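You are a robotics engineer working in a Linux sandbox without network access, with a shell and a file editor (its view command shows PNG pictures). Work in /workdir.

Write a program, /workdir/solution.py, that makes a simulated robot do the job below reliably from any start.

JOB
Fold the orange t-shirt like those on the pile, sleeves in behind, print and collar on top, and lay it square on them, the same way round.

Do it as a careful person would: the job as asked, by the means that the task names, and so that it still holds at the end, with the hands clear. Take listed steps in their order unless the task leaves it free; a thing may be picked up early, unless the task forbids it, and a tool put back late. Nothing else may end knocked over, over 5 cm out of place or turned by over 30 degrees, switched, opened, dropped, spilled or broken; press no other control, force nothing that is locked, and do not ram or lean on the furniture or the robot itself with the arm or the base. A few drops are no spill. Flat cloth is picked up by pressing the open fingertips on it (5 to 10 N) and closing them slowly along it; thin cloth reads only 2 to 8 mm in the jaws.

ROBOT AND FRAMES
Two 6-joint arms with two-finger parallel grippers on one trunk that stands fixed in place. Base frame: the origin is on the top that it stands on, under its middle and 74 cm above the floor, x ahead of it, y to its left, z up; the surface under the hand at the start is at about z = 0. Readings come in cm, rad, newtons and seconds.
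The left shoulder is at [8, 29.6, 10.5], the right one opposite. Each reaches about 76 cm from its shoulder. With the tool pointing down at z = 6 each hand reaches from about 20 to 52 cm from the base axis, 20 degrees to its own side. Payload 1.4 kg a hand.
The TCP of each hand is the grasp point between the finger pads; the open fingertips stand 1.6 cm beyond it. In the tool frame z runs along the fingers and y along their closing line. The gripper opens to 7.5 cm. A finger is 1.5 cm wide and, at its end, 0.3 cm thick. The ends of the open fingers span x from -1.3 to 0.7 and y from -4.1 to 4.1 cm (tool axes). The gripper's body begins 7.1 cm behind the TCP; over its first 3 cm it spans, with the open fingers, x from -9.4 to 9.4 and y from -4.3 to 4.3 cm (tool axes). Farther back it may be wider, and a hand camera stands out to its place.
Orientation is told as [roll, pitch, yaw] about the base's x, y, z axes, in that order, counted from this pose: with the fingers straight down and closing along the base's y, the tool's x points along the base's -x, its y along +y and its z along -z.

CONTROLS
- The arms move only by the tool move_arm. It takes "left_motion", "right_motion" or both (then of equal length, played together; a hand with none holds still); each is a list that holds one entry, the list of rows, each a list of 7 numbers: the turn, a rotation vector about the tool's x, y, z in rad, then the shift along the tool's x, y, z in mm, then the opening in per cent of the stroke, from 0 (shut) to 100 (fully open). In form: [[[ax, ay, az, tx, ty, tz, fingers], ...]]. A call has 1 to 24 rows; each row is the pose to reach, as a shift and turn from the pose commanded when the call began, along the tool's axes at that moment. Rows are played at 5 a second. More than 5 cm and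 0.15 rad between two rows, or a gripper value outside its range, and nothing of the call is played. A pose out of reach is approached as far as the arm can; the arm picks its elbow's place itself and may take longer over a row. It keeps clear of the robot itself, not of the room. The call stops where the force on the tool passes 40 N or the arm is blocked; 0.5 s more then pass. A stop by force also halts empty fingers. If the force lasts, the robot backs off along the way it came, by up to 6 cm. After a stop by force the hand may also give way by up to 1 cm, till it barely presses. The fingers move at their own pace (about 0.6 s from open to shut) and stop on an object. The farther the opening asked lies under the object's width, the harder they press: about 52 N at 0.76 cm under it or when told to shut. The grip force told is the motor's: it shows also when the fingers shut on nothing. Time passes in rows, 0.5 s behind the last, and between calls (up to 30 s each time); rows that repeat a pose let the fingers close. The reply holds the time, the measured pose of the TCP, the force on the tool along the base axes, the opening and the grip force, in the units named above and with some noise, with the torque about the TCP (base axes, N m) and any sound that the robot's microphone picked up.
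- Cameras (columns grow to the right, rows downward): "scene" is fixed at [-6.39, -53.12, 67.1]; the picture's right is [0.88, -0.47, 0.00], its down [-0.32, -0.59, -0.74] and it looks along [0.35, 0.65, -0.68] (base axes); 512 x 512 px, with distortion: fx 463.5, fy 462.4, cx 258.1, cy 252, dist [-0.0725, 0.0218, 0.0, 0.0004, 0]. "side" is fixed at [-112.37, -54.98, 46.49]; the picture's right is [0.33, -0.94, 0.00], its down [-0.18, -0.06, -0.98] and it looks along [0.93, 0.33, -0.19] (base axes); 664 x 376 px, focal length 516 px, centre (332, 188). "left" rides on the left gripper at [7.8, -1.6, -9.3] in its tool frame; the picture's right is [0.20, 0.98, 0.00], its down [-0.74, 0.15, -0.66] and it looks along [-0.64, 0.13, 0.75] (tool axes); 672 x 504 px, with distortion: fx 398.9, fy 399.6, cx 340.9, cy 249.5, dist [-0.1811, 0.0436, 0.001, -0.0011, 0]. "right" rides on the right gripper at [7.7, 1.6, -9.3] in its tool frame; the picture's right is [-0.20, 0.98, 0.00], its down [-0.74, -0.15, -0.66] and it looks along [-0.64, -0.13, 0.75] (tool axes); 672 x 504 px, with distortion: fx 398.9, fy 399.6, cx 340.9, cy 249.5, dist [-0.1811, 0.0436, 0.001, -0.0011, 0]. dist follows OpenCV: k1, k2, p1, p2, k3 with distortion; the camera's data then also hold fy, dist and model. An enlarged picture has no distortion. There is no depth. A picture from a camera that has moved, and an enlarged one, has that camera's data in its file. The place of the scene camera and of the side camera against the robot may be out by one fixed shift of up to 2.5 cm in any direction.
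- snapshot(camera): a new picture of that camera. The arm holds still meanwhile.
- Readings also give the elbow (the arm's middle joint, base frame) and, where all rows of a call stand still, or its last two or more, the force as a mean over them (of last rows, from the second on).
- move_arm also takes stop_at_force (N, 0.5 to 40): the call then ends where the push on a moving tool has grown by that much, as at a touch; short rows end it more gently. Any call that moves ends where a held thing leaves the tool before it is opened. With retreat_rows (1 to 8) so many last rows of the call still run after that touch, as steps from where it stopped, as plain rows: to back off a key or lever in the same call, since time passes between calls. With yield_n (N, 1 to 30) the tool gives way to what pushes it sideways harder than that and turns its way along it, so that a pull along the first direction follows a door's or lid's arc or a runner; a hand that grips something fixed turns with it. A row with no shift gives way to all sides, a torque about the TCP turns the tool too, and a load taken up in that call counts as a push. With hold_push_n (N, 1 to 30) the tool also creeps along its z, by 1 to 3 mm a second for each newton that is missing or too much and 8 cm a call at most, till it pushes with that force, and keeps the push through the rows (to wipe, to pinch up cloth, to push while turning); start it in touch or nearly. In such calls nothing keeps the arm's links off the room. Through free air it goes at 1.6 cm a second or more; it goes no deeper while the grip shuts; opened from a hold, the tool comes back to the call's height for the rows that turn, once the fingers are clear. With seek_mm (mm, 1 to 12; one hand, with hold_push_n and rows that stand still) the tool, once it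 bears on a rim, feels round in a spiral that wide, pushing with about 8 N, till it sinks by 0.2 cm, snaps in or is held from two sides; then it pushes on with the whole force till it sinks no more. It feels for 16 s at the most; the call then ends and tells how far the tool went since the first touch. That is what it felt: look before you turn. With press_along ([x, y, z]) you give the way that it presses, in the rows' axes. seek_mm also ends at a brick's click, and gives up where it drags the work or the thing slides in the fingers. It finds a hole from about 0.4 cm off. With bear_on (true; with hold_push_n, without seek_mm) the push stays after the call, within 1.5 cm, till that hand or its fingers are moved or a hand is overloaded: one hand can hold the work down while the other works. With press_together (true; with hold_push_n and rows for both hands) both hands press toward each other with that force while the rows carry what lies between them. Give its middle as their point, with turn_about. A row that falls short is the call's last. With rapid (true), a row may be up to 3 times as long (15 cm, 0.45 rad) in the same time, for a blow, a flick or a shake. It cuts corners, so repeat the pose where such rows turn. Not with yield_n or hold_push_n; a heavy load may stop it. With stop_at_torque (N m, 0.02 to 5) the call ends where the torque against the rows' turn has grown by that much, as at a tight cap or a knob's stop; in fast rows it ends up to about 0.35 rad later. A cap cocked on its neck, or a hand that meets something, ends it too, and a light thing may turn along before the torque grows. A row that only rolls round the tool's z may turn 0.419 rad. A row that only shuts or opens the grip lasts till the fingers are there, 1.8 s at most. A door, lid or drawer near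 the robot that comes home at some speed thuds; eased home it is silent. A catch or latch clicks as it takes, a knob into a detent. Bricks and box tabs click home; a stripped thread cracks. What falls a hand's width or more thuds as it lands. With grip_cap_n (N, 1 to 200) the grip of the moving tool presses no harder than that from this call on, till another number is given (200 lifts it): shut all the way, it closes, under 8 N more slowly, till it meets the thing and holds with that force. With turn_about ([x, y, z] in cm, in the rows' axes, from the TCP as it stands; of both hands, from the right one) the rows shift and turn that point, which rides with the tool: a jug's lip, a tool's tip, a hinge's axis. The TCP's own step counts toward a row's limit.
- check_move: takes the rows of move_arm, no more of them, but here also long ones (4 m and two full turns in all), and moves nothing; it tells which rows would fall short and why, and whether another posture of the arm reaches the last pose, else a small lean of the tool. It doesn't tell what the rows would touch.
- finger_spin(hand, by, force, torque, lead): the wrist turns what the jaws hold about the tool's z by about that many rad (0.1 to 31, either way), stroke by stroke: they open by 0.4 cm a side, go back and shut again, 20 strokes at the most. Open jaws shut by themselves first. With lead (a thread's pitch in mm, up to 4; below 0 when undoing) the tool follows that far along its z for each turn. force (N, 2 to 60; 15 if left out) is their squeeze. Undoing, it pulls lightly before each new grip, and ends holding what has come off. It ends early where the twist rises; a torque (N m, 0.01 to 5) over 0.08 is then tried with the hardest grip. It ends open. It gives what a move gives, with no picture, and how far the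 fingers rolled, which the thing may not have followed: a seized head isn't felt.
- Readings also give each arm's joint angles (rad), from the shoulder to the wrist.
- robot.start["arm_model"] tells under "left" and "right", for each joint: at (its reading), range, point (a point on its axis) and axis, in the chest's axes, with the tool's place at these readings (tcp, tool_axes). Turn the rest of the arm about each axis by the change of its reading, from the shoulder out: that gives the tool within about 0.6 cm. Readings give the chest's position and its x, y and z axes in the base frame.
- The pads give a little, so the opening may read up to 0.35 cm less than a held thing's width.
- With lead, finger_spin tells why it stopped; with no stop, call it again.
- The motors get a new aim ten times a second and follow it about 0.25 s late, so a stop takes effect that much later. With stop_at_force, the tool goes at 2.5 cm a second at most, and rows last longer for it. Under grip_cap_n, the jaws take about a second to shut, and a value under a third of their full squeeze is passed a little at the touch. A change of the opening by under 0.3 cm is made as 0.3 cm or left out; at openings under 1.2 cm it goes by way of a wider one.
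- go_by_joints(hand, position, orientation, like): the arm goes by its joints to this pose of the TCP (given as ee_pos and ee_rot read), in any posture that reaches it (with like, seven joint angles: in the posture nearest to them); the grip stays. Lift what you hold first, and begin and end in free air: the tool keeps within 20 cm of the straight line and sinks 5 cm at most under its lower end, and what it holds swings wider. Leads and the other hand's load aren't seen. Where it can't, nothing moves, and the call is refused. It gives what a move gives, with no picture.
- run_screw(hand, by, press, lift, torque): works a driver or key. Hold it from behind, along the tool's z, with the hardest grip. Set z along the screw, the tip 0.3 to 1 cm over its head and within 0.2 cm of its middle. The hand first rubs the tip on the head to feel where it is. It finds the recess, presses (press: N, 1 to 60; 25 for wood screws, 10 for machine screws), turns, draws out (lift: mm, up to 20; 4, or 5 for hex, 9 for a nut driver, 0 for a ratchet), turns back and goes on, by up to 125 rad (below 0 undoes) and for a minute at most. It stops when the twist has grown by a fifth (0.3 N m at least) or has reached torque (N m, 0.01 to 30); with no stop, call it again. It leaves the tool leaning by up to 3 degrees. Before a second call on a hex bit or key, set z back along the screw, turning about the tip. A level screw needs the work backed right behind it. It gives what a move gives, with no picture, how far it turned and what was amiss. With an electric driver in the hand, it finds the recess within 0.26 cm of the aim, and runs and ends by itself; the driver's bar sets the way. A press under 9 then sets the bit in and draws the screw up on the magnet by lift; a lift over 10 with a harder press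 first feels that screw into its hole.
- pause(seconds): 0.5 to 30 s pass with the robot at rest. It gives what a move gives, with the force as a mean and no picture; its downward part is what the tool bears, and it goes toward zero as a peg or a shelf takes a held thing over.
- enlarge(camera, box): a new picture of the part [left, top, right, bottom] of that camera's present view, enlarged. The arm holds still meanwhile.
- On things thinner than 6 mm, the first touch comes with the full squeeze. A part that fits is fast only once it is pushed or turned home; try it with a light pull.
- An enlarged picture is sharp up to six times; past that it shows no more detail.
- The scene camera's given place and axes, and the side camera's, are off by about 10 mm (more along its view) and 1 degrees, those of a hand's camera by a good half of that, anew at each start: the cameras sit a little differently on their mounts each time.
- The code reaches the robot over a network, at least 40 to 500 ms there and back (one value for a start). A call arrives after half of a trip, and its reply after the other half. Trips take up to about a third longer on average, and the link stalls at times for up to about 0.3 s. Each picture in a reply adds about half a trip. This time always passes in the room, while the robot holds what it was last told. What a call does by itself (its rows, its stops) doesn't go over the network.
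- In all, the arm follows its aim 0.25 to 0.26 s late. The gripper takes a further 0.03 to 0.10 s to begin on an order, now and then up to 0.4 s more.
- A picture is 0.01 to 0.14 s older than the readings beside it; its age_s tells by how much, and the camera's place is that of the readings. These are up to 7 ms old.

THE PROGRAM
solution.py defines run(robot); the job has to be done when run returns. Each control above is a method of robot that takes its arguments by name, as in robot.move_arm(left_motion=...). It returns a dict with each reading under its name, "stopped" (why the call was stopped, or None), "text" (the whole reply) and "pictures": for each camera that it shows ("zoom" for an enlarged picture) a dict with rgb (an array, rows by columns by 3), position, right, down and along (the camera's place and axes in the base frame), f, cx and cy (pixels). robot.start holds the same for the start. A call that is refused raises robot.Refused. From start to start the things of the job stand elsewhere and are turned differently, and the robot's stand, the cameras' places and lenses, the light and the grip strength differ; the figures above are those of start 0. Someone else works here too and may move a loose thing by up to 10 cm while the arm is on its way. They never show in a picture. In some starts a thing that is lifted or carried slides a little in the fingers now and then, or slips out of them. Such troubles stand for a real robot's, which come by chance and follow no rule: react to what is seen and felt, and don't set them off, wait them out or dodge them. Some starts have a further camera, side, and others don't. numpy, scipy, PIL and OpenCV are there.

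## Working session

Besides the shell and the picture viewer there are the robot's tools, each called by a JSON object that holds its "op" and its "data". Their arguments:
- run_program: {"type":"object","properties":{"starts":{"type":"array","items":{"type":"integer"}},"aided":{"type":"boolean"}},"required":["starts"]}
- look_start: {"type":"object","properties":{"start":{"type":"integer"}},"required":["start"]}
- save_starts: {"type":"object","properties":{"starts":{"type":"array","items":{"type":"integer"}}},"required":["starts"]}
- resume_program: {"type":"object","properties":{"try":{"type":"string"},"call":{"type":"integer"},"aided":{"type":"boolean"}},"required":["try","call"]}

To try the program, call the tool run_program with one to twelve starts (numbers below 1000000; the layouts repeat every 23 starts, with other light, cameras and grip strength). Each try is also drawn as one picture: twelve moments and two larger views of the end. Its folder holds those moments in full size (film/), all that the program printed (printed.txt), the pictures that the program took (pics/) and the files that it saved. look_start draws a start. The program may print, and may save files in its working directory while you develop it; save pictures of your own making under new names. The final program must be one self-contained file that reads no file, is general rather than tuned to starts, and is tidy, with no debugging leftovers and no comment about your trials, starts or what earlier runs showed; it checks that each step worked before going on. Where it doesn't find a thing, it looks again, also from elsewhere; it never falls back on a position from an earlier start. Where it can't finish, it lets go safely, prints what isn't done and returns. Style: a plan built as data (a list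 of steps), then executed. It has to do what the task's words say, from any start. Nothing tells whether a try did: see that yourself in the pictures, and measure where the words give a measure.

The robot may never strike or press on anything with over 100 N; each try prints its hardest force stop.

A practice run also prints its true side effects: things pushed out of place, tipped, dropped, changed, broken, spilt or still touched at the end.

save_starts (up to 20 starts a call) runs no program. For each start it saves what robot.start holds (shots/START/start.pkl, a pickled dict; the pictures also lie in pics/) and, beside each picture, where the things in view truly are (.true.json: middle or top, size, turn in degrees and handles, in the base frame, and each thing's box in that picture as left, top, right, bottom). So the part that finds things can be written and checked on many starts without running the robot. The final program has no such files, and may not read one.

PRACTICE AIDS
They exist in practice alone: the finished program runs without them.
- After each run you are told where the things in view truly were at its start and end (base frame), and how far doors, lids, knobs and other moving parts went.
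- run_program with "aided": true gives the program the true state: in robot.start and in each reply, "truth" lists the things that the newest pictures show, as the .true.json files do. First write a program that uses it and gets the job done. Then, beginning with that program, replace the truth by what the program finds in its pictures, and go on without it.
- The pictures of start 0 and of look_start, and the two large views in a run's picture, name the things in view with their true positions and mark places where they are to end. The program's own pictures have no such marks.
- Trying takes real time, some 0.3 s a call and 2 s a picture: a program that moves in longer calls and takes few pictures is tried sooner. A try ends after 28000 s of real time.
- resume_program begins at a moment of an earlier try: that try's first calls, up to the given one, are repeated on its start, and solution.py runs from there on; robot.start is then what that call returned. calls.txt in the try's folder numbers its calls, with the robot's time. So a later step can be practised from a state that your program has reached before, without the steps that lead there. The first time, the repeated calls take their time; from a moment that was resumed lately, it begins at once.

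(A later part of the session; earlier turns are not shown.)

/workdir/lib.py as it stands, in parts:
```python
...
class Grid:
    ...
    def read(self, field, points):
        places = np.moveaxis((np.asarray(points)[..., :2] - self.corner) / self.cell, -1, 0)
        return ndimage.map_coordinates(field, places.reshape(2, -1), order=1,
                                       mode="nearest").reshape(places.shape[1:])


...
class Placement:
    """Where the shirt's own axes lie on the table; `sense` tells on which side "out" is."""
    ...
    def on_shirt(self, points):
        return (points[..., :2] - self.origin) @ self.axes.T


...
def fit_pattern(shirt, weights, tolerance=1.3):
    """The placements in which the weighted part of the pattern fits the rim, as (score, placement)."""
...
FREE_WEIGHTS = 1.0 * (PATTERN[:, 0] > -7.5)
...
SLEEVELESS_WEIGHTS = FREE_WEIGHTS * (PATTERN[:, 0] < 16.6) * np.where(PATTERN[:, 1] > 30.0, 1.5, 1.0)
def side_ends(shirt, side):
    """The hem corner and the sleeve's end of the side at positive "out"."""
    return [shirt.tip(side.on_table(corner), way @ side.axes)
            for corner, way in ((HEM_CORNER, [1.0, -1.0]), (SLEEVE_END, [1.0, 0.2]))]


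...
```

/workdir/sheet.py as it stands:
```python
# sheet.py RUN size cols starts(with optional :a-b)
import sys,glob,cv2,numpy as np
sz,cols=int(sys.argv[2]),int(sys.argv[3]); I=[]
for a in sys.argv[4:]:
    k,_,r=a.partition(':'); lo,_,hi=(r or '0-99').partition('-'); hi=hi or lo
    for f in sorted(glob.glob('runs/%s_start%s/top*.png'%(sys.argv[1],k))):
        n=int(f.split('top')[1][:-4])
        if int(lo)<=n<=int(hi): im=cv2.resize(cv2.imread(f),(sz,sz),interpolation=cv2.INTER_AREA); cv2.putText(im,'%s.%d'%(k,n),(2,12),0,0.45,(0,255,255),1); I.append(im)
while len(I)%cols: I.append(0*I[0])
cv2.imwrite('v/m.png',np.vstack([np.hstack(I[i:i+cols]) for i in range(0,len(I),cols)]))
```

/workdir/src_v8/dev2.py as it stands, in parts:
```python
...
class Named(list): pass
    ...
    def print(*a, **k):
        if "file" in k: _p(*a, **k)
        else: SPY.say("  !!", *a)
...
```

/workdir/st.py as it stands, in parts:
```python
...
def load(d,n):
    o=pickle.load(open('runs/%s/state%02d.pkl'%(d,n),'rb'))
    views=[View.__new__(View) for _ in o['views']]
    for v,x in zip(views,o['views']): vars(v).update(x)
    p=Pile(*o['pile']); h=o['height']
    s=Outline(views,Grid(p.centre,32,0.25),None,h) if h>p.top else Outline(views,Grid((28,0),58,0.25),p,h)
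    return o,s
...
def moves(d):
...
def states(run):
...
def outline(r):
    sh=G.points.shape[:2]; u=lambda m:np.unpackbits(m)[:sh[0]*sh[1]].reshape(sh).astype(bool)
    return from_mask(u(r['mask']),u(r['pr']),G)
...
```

View /workdir/v/m.png

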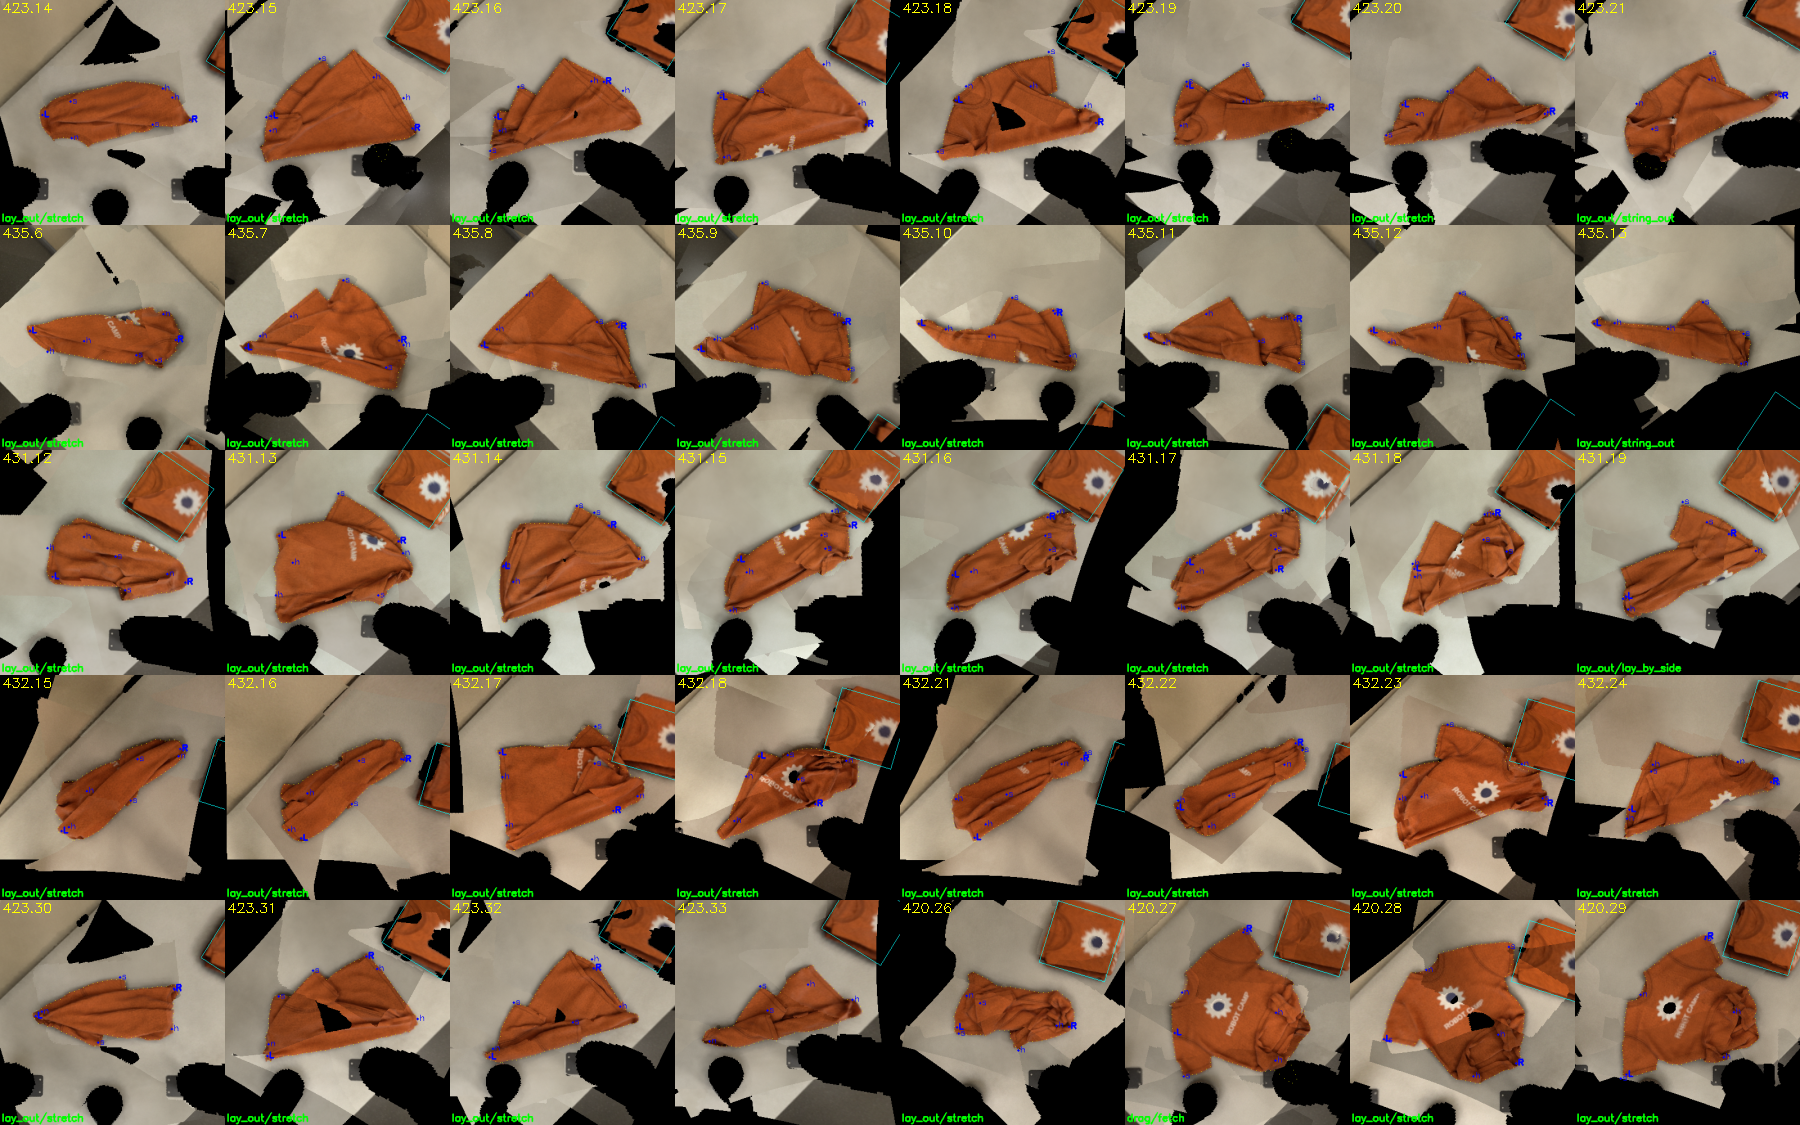

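```bash
cd /workdir && export OMP_NUM_THREADS=1 && cat u30.py && cat > u31.py <<'E'
from st import *
import sys
rows=[]
for run in sys.argv[1:]:
  for d in sorted(glob.glob('runs/%s_start*'%run)):
    d=os.path.basename(d); M=moves(d); n=None; S={}; SP={}
    for l in open('runs/%s/brief.txt'%d):
        w=l.split()
        if not w: continue
        if w[0]=='LOOK': n=int(w[1])
        if w[0]=='sides': S[n]=(float(w[1]),float(w[2][1:]) if len(w)>2 and w[2][0]=='n' else 0)
        if w[0]=='span': SP[n]=float(w[1])
    pos=0; prev=None; keptprev=''
    for n in sorted(M):
        m=M[n]
        if m['name']!='lay_out/stretch': pos=0; prev=None; keptprev=''; continue
        if m['broke']: continue
        pos+=1
        g=re.search(r'\[([^\]]*)\] (-?\d+) (-?1)',m['line']); goal=Placement(np.array(list(map(float,g.group(1).split()))),np.radians(float(g.group(2))),int(g.group(3)))
        if prev is not None and n+1 in M and os.path.exists('runs/%s/mask%02d.pkl'%(d,n)):
            s=outline(pickle.load(open('runs/%s/mask%02d.pkl'%(d,n),'rb')))
            depth=-prev.on_shirt(s.rim)[:,0].min(); ds={h:-prev.on_shirt(p)[0] for h,p in m['grips'].items()}
            kept=''.join(h for h in ds if ds[h]<7)
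            sc=S.get(n+1,(0,0))
            rows.append((max(ds.values())/depth,d,n,pos,sorted(np.round(list(ds.values()))),round(depth),'again' if kept and kept==keptprev else '',round(np.linalg.norm(m['grips']['L']-m['grips']['R'])),SP.get(n-1),SP.get(n),sc,round(s.area)))
            keptprev=kept
        prev=goal
for r in sorted(rows): print('%.2f'%r[0],r[1][9:],*[[int(v) for v in x] if isinstance(x,list) else x for x in r[2:]],'GOOD' if r[10][0]>0.68 and r[10][1]<6 else '')
E
python3 u31.py 038 042
```

```text
from st import *
import sys
for r in states(sys.argv[1]):
    if not r['by'] or 'by_side' not in r['by']['name']: continue
    s=outline(r)
    if s.area<1100: continue
    score, side = fit_pattern(s, 0.25 * FREE_WEIGHTS + SLEEVELESS_WEIGHTS)[0]
    ends = side_ends(s, side); shape = Placement(side.origin, side.collar, -side.sense)
    out, up = shape.on_shirt(s.rim).T; f = (out > 3) & (up > 4) & (up < 39)
    if f.sum()<20 or ' 44.5 cost' not in r['by']['line'] or score<.72: continue
    line = np.polyfit(up[f], out[f], 1); folds = np.polyval(line, [0,36]); t=r['truth']; oc=side.on_shirt(np.array(t['own_corners']))
    print(r['d'][9:],r['n'],'a%.0f p%.0f s%.2f'%(s.area,s.print_area,score),*(side.on_shirt(np.array(ends)) - [HEM_CORNER, SLEEVE_END]),'b%.1f'%np.abs(out - np.polyval(line, up))[f].max(),'f',folds,'flap',oc[:2][oc[:2,0].argmin()],oc[2:][oc[2:,0].argmin()],'OK'*('side_fold' in r['next']['name']))
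0.32 432 24 3 [1, 8] 25 again 46 52.7 53.1 (0, 0) 784 
0.39 301 14 2 [-2, 10] 24  52 53.1 53.8 (0.92, 3.0) 982 GOOD
0.40 431 8 2 [2, 11] 27  47 50.6 52.9 (0.6, 12.0) 934 
0.44 435 7 2 [2, 13] 29  49 47.9 52.6 (0, 0) 1027 
0.45 423 15 2 [-1, 13] 28  45 52.4 48.7 (0, 0) 1130 
0.46 435 12 7 [2, 9] 20 again 46 52.1 50.4 (0, 0) 601 
0.50 415 4 2 [-3, 13] 25  42 48.6 53.1 (0.69, 4.0) 918 GOOD
0.51 426 11 2 [-1, 14] 28  49 45.1 53.2 (0.88, 2.0) 891 GOOD
0.52 418 4 2 [16, 18] 34  41 43.9 49.0 (0.63, 42.0) 1322 
0.58 423 16 3 [11, 14] 24  36 48.7 52.0 (0, 0) 854 
0.59 435 8 3 [2, 17] 29 again 44 52.6 51.8 (0, 0) 986 
0.61 423 20 7 [-1, 11] 17 again 47 53.9 52.5 (0, 0) 638 
0.61 431 14 3 [15, 16] 26  36 47.1 42.8 (0, 0) 1023 
0.61 92 8 2 [-1, 17] 27  47 49.4 52.9 (0.83, 1.0) 1019 GOOD
0.68 97 7 2 [0, 23] 34  45 47.5 50.3 (0, 0) 1241 
0.69 423 18 5 [1, 18] 26 again 45 53.8 49.8 (0, 0) 1017 
0.69 432 27 4 [2, 12] 17  39 38.7 49.1 (0.59, 1.0) 722 
0.70 435 9 4 [0, 18] 26 again 47 51.8 51.7 (0, 0) 903 
0.70 419 30 4 [10, 25] 35  40 46.2 49.1 (0.59, 9.0) 1273 
0.70 432 23 2 [-4, 23] 33  47 47.8 52.7 (0, 0) 1135 
0.73 423 32 3 [-2, 19] 26 again 44 48.8 50.3 (0, 0) 853 
0.73 423 17 4 [-2, 20] 27  47 52.0 53.8 (0, 0) 1059 
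0.74 103 3 2 [-4, 27] 37  46 48.9 54.2 (0.75, 3.0) 1329 GOOD
0.76 431 17 4 [-1, 12] 16  28 34.2 31.4 (0, 0) 657 
0.78 431 18 5 [13, 19] 24  31 31.4 46.7 (0.6, 0.0) 758 
0.82 432 5 4 [0, 26] 31  52 50.4 54.5 (0.89, 1.0) 1152 GOOD
0.82 431 13 2 [11, 26] 31  38 44.4 47.1 (0, 0) 1180 
0.82 435 11 6 [1, 15] 19 again 48 52.5 52.1 (0, 0) 652 
0.82 424 3 2 [1, 27] 33  53 43.8 54.3 (0.81, 2.0) 1369 GOOD
0.86 417 15 3 [4, 29] 34 again 37 28.3 51.8 (0.88, 2.0) 985 GOOD
0.88 435 10 5 [3, 16] 18 again 44 51.7 52.5 (0, 0) 587 
0.88 419 28 2 [9, 27] 31  38 47.4 49.1 (0, 0) 1217 
0.89 423 24 2 [0, 23] 26  50 51.0 53.9 (0.74, 3.0) 1122 GOOD
0.91 113 5 4 [-4, 28] 31  46 43.8 48.1 (0.67, 2.0) 1264 
0.91 423 19 6 [0, 16] 18 again 45 49.8 53.9 (0, 0) 701 
0.92 416 9 2 [-1, 29] 32  53 44.5 54.0 (0.82, 2.0) 1238 GOOD
0.92 95 3 2 [0, 12] 13  30 47.2 35.1 (0, 0) 556 
0.94 97 10 3 [-1, 19] 20 again 36 None 42.1 (0, 0) 826 
0.95 431 27 2 [0, 31] 33  51 51.6 53.8 (0.82, 2.0) 1325 GOOD
0.95 417 28 2 [-1, 22] 24  33 48.1 40.1 (0.62, 8.0) 812 
0.95 432 18 3 [-2, 19] 20 again 24 49.2 27.6 (0, 0) 713 
0.95 113 4 3 [28, 31] 32  41 34.0 43.8 (0, 0) 1110 
0.96 420 19 2 [0, 19] 20  44 49.3 48.2 (0.66, 44.0) 811 
0.96 419 29 3 [20, 28] 30  33 49.1 46.2 (0, 0) 1127 
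0.96 424 17 2 [0, 23] 24  41 48.3 45.5 (0.71, 2.0) 803 GOOD
0.96 417 14 2 [-1, 25] 26  28 48.0 28.3 (0, 0) 820 
0.96 101 8 2 [-1, 25] 26  48 45.6 53.2 (0.81, 1.0) 1025 GOOD
0.96 102 3 2 [-1, 32] 34  52 52.1 53.5 (0.79, 1.0) 1310 GOOD
0.96 423 3 2 [-1, 24] 25  44 45.2 47.7 (0.6, 36.0) 1025 
0.96 417 36 3 [28, 32] 34  40 39.4 46.8 (0, 0) 1173 
0.96 432 28 5 [25, 29] 30  37 49.1 43.2 (0.58, 39.0) 1194 
0.96 423 31 2 [1, 25] 26  45 49.1 48.8 (0, 0) 1011 
0.97 97 11 4 [1, 34] 35 again 49 42.1 53.0 (0.74, 2.0) 1205 GOOD
0.97 424 9 2 [0, 30] 31  50 48.1 53.2 (0.89, 2.0) 921 GOOD
0.97 106 16 2 [0, 33] 34  52 52.6 53.4 (0.87, 1.0) 1285 GOOD
0.97 108 3 2 [20, 36] 37  33 45.0 33.8 (0.58, 21.0) 1386 
0.97 426 27 2 [1, 34] 35  54 51.2 55.4 (0, 0) 1390 
0.97 101 3 2 [9, 30] 31  38 42.5 52.8 (0.87, 2.0) 1105 GOOD
0.97 103 11 2 [-2, 29] 29  43 49.6 49.1 (0, 0) 1011 
0.97 432 4 3 [-1, 27] 28 again 41 52.1 50.4 (0, 0) 809 
0.97 417 34 2 [30, 34] 36  31 44.0 33.5 (0, 0) 1398 
0.97 113 3 2 [29, 30] 31  33 45.4 34.0 (0, 0) 1167 
0.97 420 29 2 [1, 33] 34  51 50.1 52.7 (0, 0) 1302 
0.97 432 17 2 [-2, 30] 31  41 45.9 49.2 (0, 0) 1151 
0.97 432 3 2 [0, 31] 32  45 47.2 52.1 (0, 0) 1127 
0.97 103 13 4 [2, 29] 30  46 39.0 51.8 (0.75, 1.0) 996 GOOD
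0.97 95 4 3 [1, 30] 31  44 35.1 47.6 (0.67, 1.0) 1032 
0.97 419 3 2 [-1, 31] 32  52 48.7 52.9 (0.79, 2.0) 1295 GOOD
0.98 106 6 2 [0, 37] 38  52 49.1 54.2 (0.88, 1.0) 1532 GOOD
0.98 103 12 3 [-1, 34] 35 again 37 49.1 39.0 (0, 0) 1246 
```

```bash
cd /workdir && export OMP_NUM_THREADS=1 && python3 u30.py 042 && rm -f v/m.png && python3 sheet.py 042 257 7 416:3-6 419:23-25 420:12-16 423:5-7 423:26-28 424:11-14 424:19-21 418:11-12
```

```text
415 6 a1324 p17 s0.84 [-0.3 -0.5] [-0.8 -0.5] b0.2 f [ 8.7 10.7] flap [-2.9  1.4] [ 4.5 38.6] 
415 7 a1334 p0 s0.87 [-0.4 -0.5] [-1.1 -0.5] b0.3 f [ 8.8 10.8] flap [-0.1  0.3] [ 5.1 38. ] OK
416 6 a1172 p10 s0.76 [-0.2  1.1] [-3.6 -3.5] b0.4 f [9.5 7.3] flap [-4.8 -1.5] [ 9.3 33.7] 
416 12 a1285 p17 s0.88 [-0.3 -1.8] [-0.9 -2.6] b0.6 f [8.6 9.5] flap [-0.8 -0.8] [ 6.  37.4] 
416 13 a1338 p0 s0.88 [-0.4 -0.1] [-1.1 -1.7] b0.2 f [ 9.6 10.5] flap [-1.5 -1. ] [ 6.9 36.2] OK
417 4 a1282 p0 s0.86 [-1.  -0.1] [-0.5  0.8] b0.8 f [7.2 9.9] flap [1.5 3. ] [-6.8 35.7] OK
417 19 a1306 p31 s0.88 [0.1 0. ] [-1.5 -0.2] b0.9 f [ 7.5 10.4] flap [1.2 2.2] [ 4.2 40.5] 
417 20 a1270 p0 s0.90 [-0.4  0.6] [-1.1 -0.7] b0.6 f [9.2 8.8] flap [-1.1  0.1] [ 7.1 37.8] OK
418 11 a1251 p0 s0.86 [ 0.4 -0.5] [-1.  -1.6] b0.6 f [6.3 9.4] flap [2.8 3.6] [ 6.5 39.1] 
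418 12 a1339 p11 s0.85 [-0.6  0.3] [-0.9 -0.5] b0.4 f [ 9.2 10.3] flap [-2.4 -0.3] [ 5.3 36.5] 
418 13 a1353 p0 s0.87 [-0.3 -0.2] [-1.5 -1.4] b0.3 f [ 9.3 10.9] flap [-2.3  1. ] [ 4.7 38.8] OK
419 7 a1278 p17 s0.91 [ 0.1 -0.2] [-0.6 -1.5] b1.3 f [8.4 9.6] flap [-0.4  2.6] [ 7.  38.8] 
419 8 a1246 p0 s0.90 [-0.3 -0. ] [-0.6 -1.4] b1.3 f [8.9 8.5] flap [-1.7  0.7] [ 8.2 36.5] OK
419 23 a1258 p14 s0.88 [-0.4  0.1] [-0.8 -1. ] b1.2 f [8.6 8.9] flap [-3.   1.9] [ 8.5 39.3] 
419 24 a1192 p0 s0.85 [-0.8  0.6] [-2.4 -0.3] b1.5 f [8.5 7.8] flap [-1.2  1. ] [ 8.2 36.5] 
419 25 a1211 p24 s0.86 [-0.2  0. ] [-0.9 -2.6] b1.4 f [8.2 8. ] flap [-3.2  2.7] [ 7.9 38.6] 
420 4 a1262 p11 s0.88 [-0.6  0.2] [-1.7 -3.1] b0.3 f [9.9 8.6] flap [-2.2 -0.8] [ 8.1 35.5] 
420 5 a1254 p0 s0.89 [-0.6 -0. ] [-2.7 -2.4] b0.4 f [9.9 8.7] flap [-3.  -0.1] [ 5.9 36.8] OK
420 13 a1242 p27 s0.88 [0.4 0.1] [-1.1 -2.3] b0.2 f [8.8 8.6] flap [0.8 1.2] [ 5.9 37.5] 
420 14 a1145 p0 s0.85 [-0.6  0.9] [-4.7 -2.7] b0.8 f [9.5 6.9] flap [-0.8 -1.2] [ 9.8 35.6] 
420 15 a1250 p21 s0.90 [-0.   0.1] [-1.9 -2. ] b0.5 f [10.1  8.4] flap [-0.7  1.7] [ 7.2 35.7] 
420 16 a1179 p0 s0.85 [-0.1  0.7] [-3.1 -3. ] b1.1 f [10.2  7.2] flap [-2.6 -0.8] [ 8.2 35.4] 
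423 7 a1263 p0 s0.81 [-0.1 -0.2] [-0.7 -2.5] b0.2 f [7.2 9.7] flap [3.7 2.3] [ 7.1 39.4] 
423 12 a1244 p0 s0.76 [-0.1 -0.4] [-2.8 -3.8] b0.3 f [ 6.4 10.8] flap [5.2 3.3] [ 5.2 41.1] 
423 27 a1180 p34 s0.76 [-0.4 -0.2] [-4.5 -1.9] b0.2 f [8.  9.2] flap [-0.8 -0. ] [ 5.4 36.3] 
423 28 a1218 p0 s0.79 [-0.2  0.1] [-4.6 -5.1] b0.4 f [10.  9.] flap [-3.1  0.4] [ 5.5 36.7] 
424 12 a1183 p0 s0.84 [-0.1 -0.1] [-3.  -1.3] b1.6 f [7.8 8.1] flap [0.4 1.5] [ 9.3 37.4] 
424 13 a1235 p38 s0.85 [-0.3  0.9] [-2.3 -3.5] b0.5 f [9.4 9. ] flap [-3.5  0.2] [ 5.5 37.3] 
424 14 a1185 p0 s0.84 [-0.3  0.4] [-2.9 -3.7] b0.8 f [8.5 7.2] flap [-3.9  1.3] [ 9.  36.1] 
424 19 a1200 p11 s0.82 [0.4 0.8] [-0.6 -1.6] b0.4 f [4.7 8.5] flap [-0.4 -1.6] [ 8. 34.] 
424 20 a1245 p0 s0.83 [-0.2  0.5] [-0.2 -1.1] b0.5 f [5.9 9. ] flap [3.6 1.4] [ 6.2 37.8] 
424 21 a1317 p23 s0.87 [-0.4  0.4] [-0.6 -1.2] b0.5 f [ 8.2 10.8] flap [-1.7 -0.1] [ 5.3 36.9] 
424 22 a1305 p0 s0.85 [-0.5 -0.4] [-0.9 -0.2] b0.4 f [ 7.8 10.1] flap [1.6 0.8] [ 6.8 37.5] OK
426 4 a1320 p0 s0.84 [0.1 0.2] [-0.9 -2.5] b0.4 f [10.1  9.7] flap [-1.2  1.9] [ 6.2 39.3] OK
426 14 a1349 p0 s0.88 [ 0.5 -0.5] [-1.8 -1.2] b0.4 f [ 9.8 11.3] flap [-1.9  1.1] [ 3.6 38.2] OK
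426 21 a1295 p0 s0.90 [-0.6 -0.1] [-0.7  0.4] b0.6 f [9.4 9.6] flap [-3.1  0.1] [ 6.6 36.6] OK
431 30 a1282 p15 s0.91 [ 0.  -0.4] [-1.5 -0.7] b0.4 f [8.4 9.4] flap [-0.9  0.8] [ 8.1 38.7] 
431 31 a1356 p0 s0.88 [-0.2 -0.5] [-1.  -0.2] b0.3 f [ 9.9 10.6] flap [-2.6  0.4] [ 6.  37.4] OK
435 22 a1301 p0 s0.87 [ 0.  -0.4] [-1.8 -2.1] b0.8 f [ 9.  10.1] flap [-2.3  2.1] [ 3.2 38.4] OK
```

View /workdir/v/m.png

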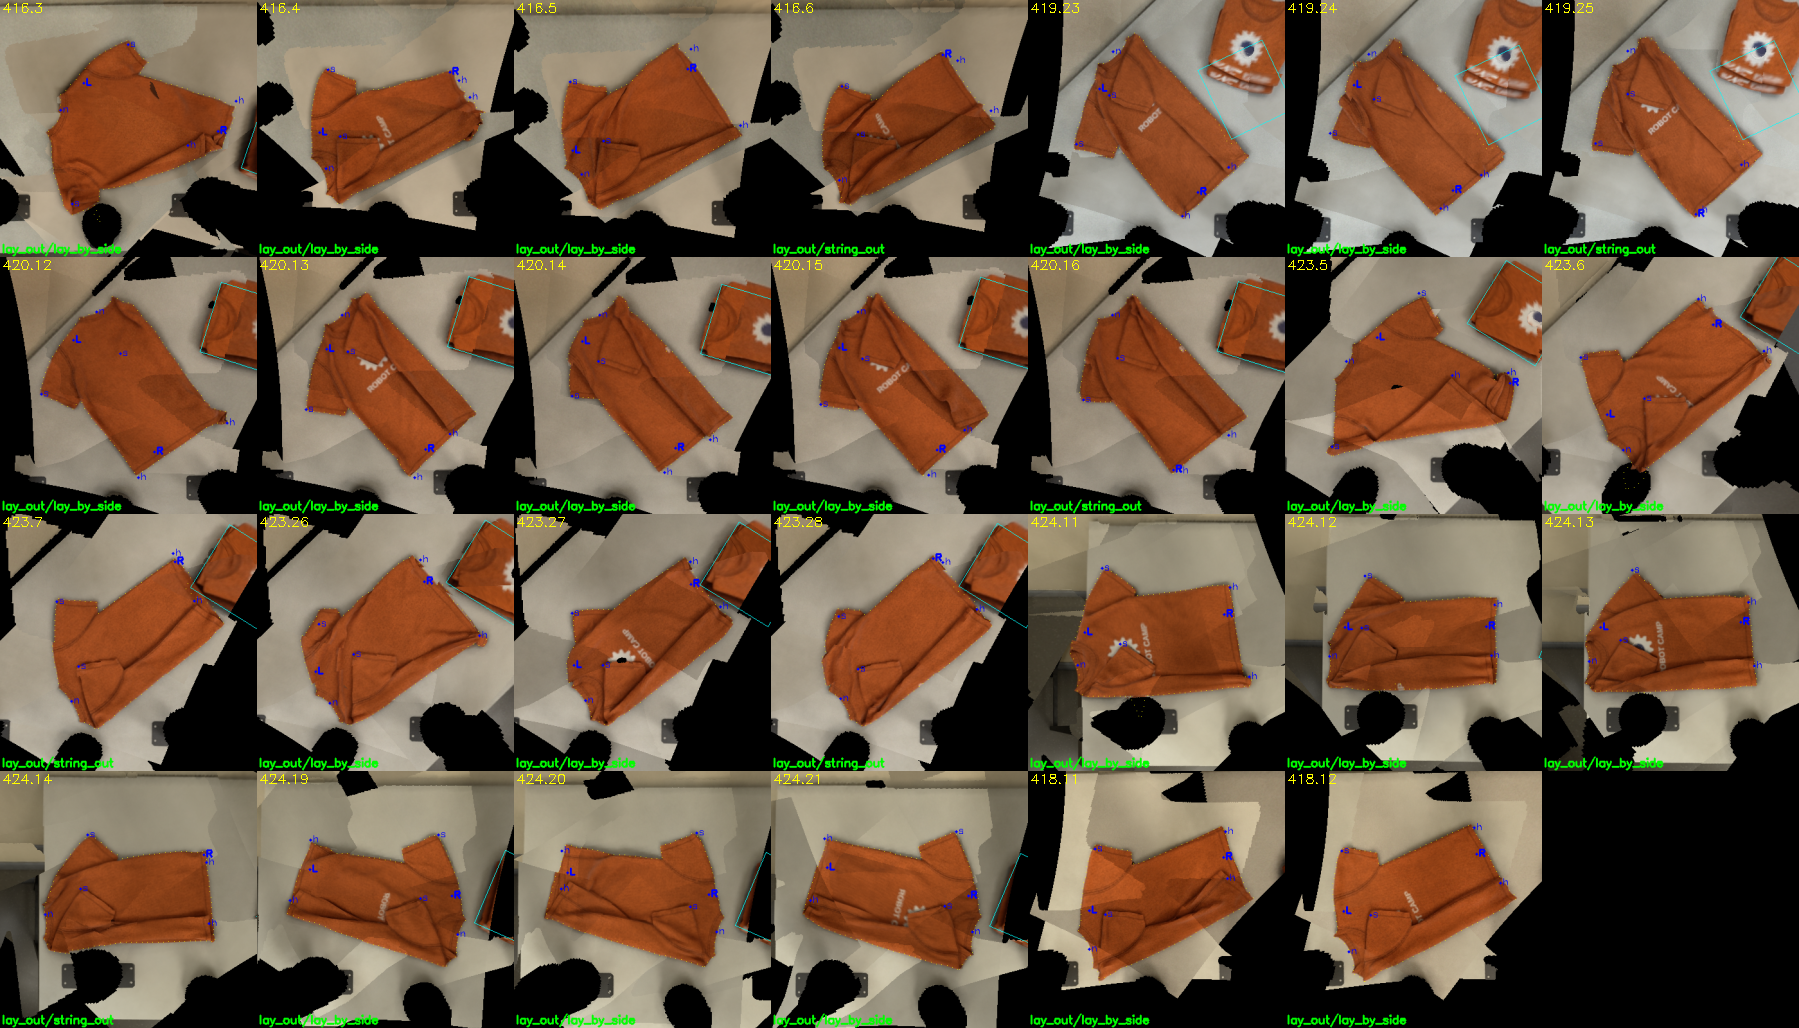

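```bash
cd /workdir && export OMP_NUM_THREADS=1 && cat > u32.py <<'E'
from st import *
import sys
R=[]
for run in sys.argv[1:]:
  for r in states(run):
    if not r['by'] or 'by_side' not in r['by']['name'] or ' 44.5 cost' not in r['by']['line'] or r['by']['broke']: continue
    s=outline(r)
    if s.area<1100: continue
    score, side = fit_pattern(s, 0.25 * FREE_WEIGHTS + SLEEVELESS_WEIGHTS)[0]
    if score<.72: continue
    g=re.search(r'\[([^\]]*)\] (-?\d+) (-?1)',r['by']['line']); goal=Placement(np.array(list(map(float,g.group(1).split()))),np.radians(float(g.group(2))),int(g.group(3)))
    L=open('runs/%s/dev.txt'%r['d']).read().split('LOOK %d @'%(r['n']-1))[1].split('   span')[0].split('widths')[1].split('\n')[1:]
    P=[]
    for l in L:
        m=re.findall(r' [LR]\d+\(([^)]*)\)',l)
        if len(m)==2:
            p=np.array([eval(x) for x in m]); q=np.c_[goal.on_shirt(p),p[:,2]]; P.append(q[np.argsort(q[:,1])])
    top=[p for p in P if p[1,2]>30][-1]; end=P[-1]
    e=side_ends(s,side); t=r['truth']
    R.append((s.area,r['d'][9:],r['n'],'p%2.0f'%s.print_area,'top',top[1],'end',end[1],'tip',goal.on_shirt(e[1]),'neck',goal.on_shirt(np.array(t['neck'])),'hem',top[0],end[0],goal.on_shirt(e[0])))
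for x in sorted(R,key=lambda x:x[0]): print('%.0f'%x[0],*x[1:])
E
python3 u32.py 042
```

```text
1145 420 14 p 0 top [-35.6  22.9  42.6] end [-1.4 20.7  2. ] tip [-26.9  12.7] neck [-5.9 23.8] hem [-25.5 -17.   42. ] [ -0.7 -19.9   1.4] [-22.7 -20. ]
1172 416 6 p10 top [-28.   18.5  43.3] end [-0.8 20.7  1.6] tip [-29.4  12.1] neck [-6.5 22.6] hem [-19.5 -22.5  42.4] [ -1.7 -20.5   1.4] [-25.2 -19.7]
1179 420 16 p 0 top [-35.5  22.8  42.8] end [-0.9 20.4  2.9] tip [-29.5  12.4] neck [-7.  23.9] hem [-25.9 -17.1  42.1] [ -0.6 -19.8   1.4] [-24.3 -20.3]
1180 423 27 p34 top [-28.5  20.6  43.3] end [-1.3 20.8  1.7] tip [-30.5   9.1] neck [-9.1 22.2] hem [-17.9 -21.   43.9] [ -1.3 -21.4   1. ] [-22.7 -24.8]
1183 424 12 p 0 top [-27.9  20.6  42.4] end [-1.3 20.8  1.9] tip [-30.7  11.3] neck [-8.8 23.5] hem [-16.8 -20.2  43.7] [ -1.3 -20.4   1.5] [-23.4 -23.4]
1185 424 14 p 0 top [-28.   20.7  42.7] end [-1.4 20.5  2. ] tip [-30.6  10.8] neck [-8.8 23.9] hem [-17.2 -19.8  43.2] [ -1.5 -20.4   1.5] [-25.  -21.5]
1192 419 24 p 0 top [-34.6  22.3  42.9] end [-0.6 20.3  2.8] tip [-29.6  15.3] neck [-5.9 25. ] hem [-24.7 -17.8  42.6] [ -0.8 -20.1   2. ] [-23.7 -20.3]
1200 424 19 p11 top [-27.1  19.9  43.3] end [-0.9 21.2  1.4] tip [-33.2  10.1] neck [-8.5 24.2] hem [-17.9 -21.9  42.6] [ -1.8 -21.1   1.5] [-21.4 -22.6]
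1211 419 25 p24 top [-34.8  22.7  43. ] end [-0.9 20.7  2.9] tip [-31.8  11.2] neck [-5.4 24. ] hem [-24.7 -18.   42.5] [ -1.  -20.3   2.1] [-24.1 -22.6]
1218 423 28 p 0 top [-27.8  20.6  43.5] end [-1.2 20.7  1.6] tip [-30.4   7.9] neck [-10.5  22.4] hem [-18.  -20.8  43.3] [ -1.6 -21.2   1.4] [-25.3 -23.1]
1235 424 13 p38 top [-28.   20.8  42.5] end [-1.4 20.8  1.8] tip [-32.4  10.8] neck [-7.8 24.1] hem [-17.4 -19.6  42.7] [ -1.6 -20.    1.3] [-24.8 -21. ]
1242 420 13 p27 top [-35.9  23.2  42.9] end [-1.1 21.   2.5] tip [-33.3  10. ] neck [-8.1 23.1] hem [-26.9 -18.   42.1] [ -0.8 -20.4   1.3] [-23.9 -23.3]
1244 423 12 p 0 top [-27.8  20.8  43.4] end [-1.1 20.4  1.8] tip [-32.8   5.3] neck [-11.5  22.2] hem [-18.5 -20.2  42.5] [ -1.5 -21.2   1.4] [-21.7 -26.3]
1245 424 20 p 0 top [-27.2  20.1  43.1] end [-0.9 20.8  1.3] tip [-34.3   9.3] neck [-9.7 23.3] hem [-17.8 -21.2  42.7] [ -1.6 -20.7   1.6] [-20.9 -24. ]
1246 419 8 p 0 top [-35.   22.5  43.1] end [-1.2 20.8  2.6] tip [-32.2  14.4] neck [-6.3 25.4] hem [-25.1 -17.6  42.4] [ -1.1 -20.2   1.9] [-24.9 -20.9]
1250 420 15 p21 top [-35.2  22.8  43. ] end [-0.9 20.6  2.5] tip [-31.9  10.8] neck [-6.6 23. ] hem [-26.8 -17.7  42.3] [ -0.8 -20.    1.3] [-23.7 -23.1]
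1251 418 11 p 0 top [-27.5  19.6  42.8] end [-0.7 20.8  1.4] tip [-32.6   7.3] neck [-7.7 22.4] hem [-18.  -21.7  42.6] [ -1.9 -21.1   1.5] [-20.6 -26.5]
1254 420 5 p 0 top [-26.8  20.8  42.9] end [-1.5 20.4  1.8] tip [-31.5  11.2] neck [-6.8 22.8] hem [-17.1 -19.7  43.4] [ -1.7 -20.3   1.5] [-24.9 -22.8]
1258 419 23 p14 top [-35.2  22.7  43.4] end [-0.6 20.6  2.7] tip [-32.9  12.6] neck [-6.2 24.3] hem [-24.9 -18.1  42.3] [ -0.8 -20.4   2. ] [-24.5 -22.6]
1262 420 4 p11 top [-28.6  22.7  43. ] end [-0.9 21.1  1.7] tip [-31.4  12.2] neck [-4.4 23.6] hem [-19.  -18.9  42.9] [ -1.8 -20.7   2. ] [-24.6 -21. ]
1263 423 7 p 0 top [-28.2  20.7  43.5] end [-1.3 20.5  1.8] tip [-35.   8.] neck [-10.4  22.8] hem [-19.1 -20.5  42.6] [ -1.6 -20.9   1.2] [-23.2 -24.9]
1270 417 20 p 0 top [-35.   23.   43.3] end [-0.9 20.9  2.6] tip [-32.4  14.2] neck [-7.4 24.4] hem [-24.7 -18.2  42.7] [ -1.3 -20.4   1.6] [-23.9 -20.8]
1278 419 7 p17 top [-35.1  22.8  43.3] end [-0.6 20.6  2.8] tip [-33.8  11.7] neck [-7.2 24.6] hem [-24.6 -18.   42.4] [ -1.2 -20.5   2. ] [-24.7 -23.2]
1282 431 30 p15 top [-27.3  22.1  41.8] end [-1.6 21.3  1.7] tip [-33.2  12.2] neck [-9.5 23.9] hem [-17.1 -19.7  42.7] [ -1.5 -21.2   1.3] [-24.2 -23.4]
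1282 417 4 p 0 top [-33.9  24.8  43.2] end [-1.5 20.7  3.1] tip [-34.2  12.2] neck [-7.6 22.8] hem [-21.7 -15.7  42.9] [ -1.2 -20.9   1.4] [-22.1 -24.2]
1285 416 12 p17 top [-27.6  19.1  43.2] end [-1.  20.5  1.5] tip [-34.    9.8] neck [-9.1 22.5] hem [-17.6 -21.3  42.6] [ -1.5 -20.3   1.4] [-24.  -25.3]
1295 426 21 p 0 top [-28.   20.5  43.1] end [-1.3 19.9  1.6] tip [-34.7  12.7] neck [-9.7 23. ] hem [-20.5 -20.1  42.8] [ -1.8 -20.5   1.7] [-24.6 -23.8]
1301 435 22 p 0 top [-27.5  20.8  42.2] end [-1.  20.7  1.8] tip [-34.   10.1] neck [-10.2  23.8] hem [-17.5 -19.9  43.3] [ -1.5 -20.2   1.5] [-24.9 -24. ]
1305 424 22 p 0 top [-27.3  20.1  43.4] end [-0.8 20.9  1.3] tip [-34.3  11.9] neck [-8.9 23.3] hem [-18.4 -21.5  43.9] [ -1.7 -20.9   1.5] [-23.6 -24. ]
1306 417 19 p31 top [-36.4  23.7  43. ] end [-0.9 21.1  2.8] tip [-33.4   9.9] neck [-8.3 23.3] hem [-23.8 -17.5  42.8] [ -0.9 -21.    2.3] [-22.1 -25.1]
1317 424 21 p23 top [-27.4  20.1  42.8] end [-1.  20.7  1.3] tip [-35.2  10.6] neck [-10.   23.6] hem [-18.1 -21.2  42.9] [ -1.8 -20.8   1.5] [-23.1 -23.1]
1320 426 4 p 0 top [-26.8  21.1  42.7] end [-1.3 20.8  1.8] tip [-34.7  10.8] neck [-9.1 24.4] hem [-17.5 -20.1  42.9] [ -1.5 -20.4   1.4] [-25.8 -22.5]
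1324 415 6 p17 top [-27.3  20.6  42.7] end [-0.7 19.8  1.4] tip [-34.7  11.4] neck [-8.1 23. ] hem [-17.9 -19.9  42.8] [ -1.6 -21.    1.3] [-25.  -24.6]
1334 415 7 p 0 top [-27.1  20.5  43.3] end [-0.8 20.   1.6] tip [-34.4  12.2] neck [-8.9 24. ] hem [-18.3 -20.6  42.9] [ -1.7 -21.1   1.5] [-23.9 -23.5]
1338 416 13 p 0 top [-27.6  19.   42.6] end [-0.8 20.6  1.3] tip [-34.7  11.1] neck [-10.1  23.3] hem [-17.3 -21.4  42.9] [ -1.3 -20.4   1.5] [-24.6 -23. ]
1339 418 12 p11 top [-27.   19.3  43.2] end [-1.  21.   1.5] tip [-34.2  12.4] neck [-7.7 24.3] hem [-17.  -21.9  43.1] [ -1.5 -20.8   1.7] [-23.1 -22.5]
1349 426 14 p 0 top [-27.6  21.1  42.3] end [-0.9 21.2  1.5] tip [-34.4  11.5] neck [-9.3 24.3] hem [-17.4 -20.3  43.5] [ -1.4 -20.7   1.9] [-25.5 -23.6]
1353 418 13 p 0 top [-27.1  19.4  42.9] end [-0.9 20.7  1.5] tip [-34.4  10. ] neck [-8.9 23.6] hem [-17.4 -21.5  43.9] [ -1.5 -20.5   1.6] [-23.8 -24.3]
1356 431 31 p 0 top [-27.3  21.5  42.7] end [-1.5 21.   1.8] tip [-35.1  13. ] neck [-10.6  24. ] hem [-17.3 -20.3  43.3] [ -1.8 -20.8   1.5] [-25.1 -23.1]
```

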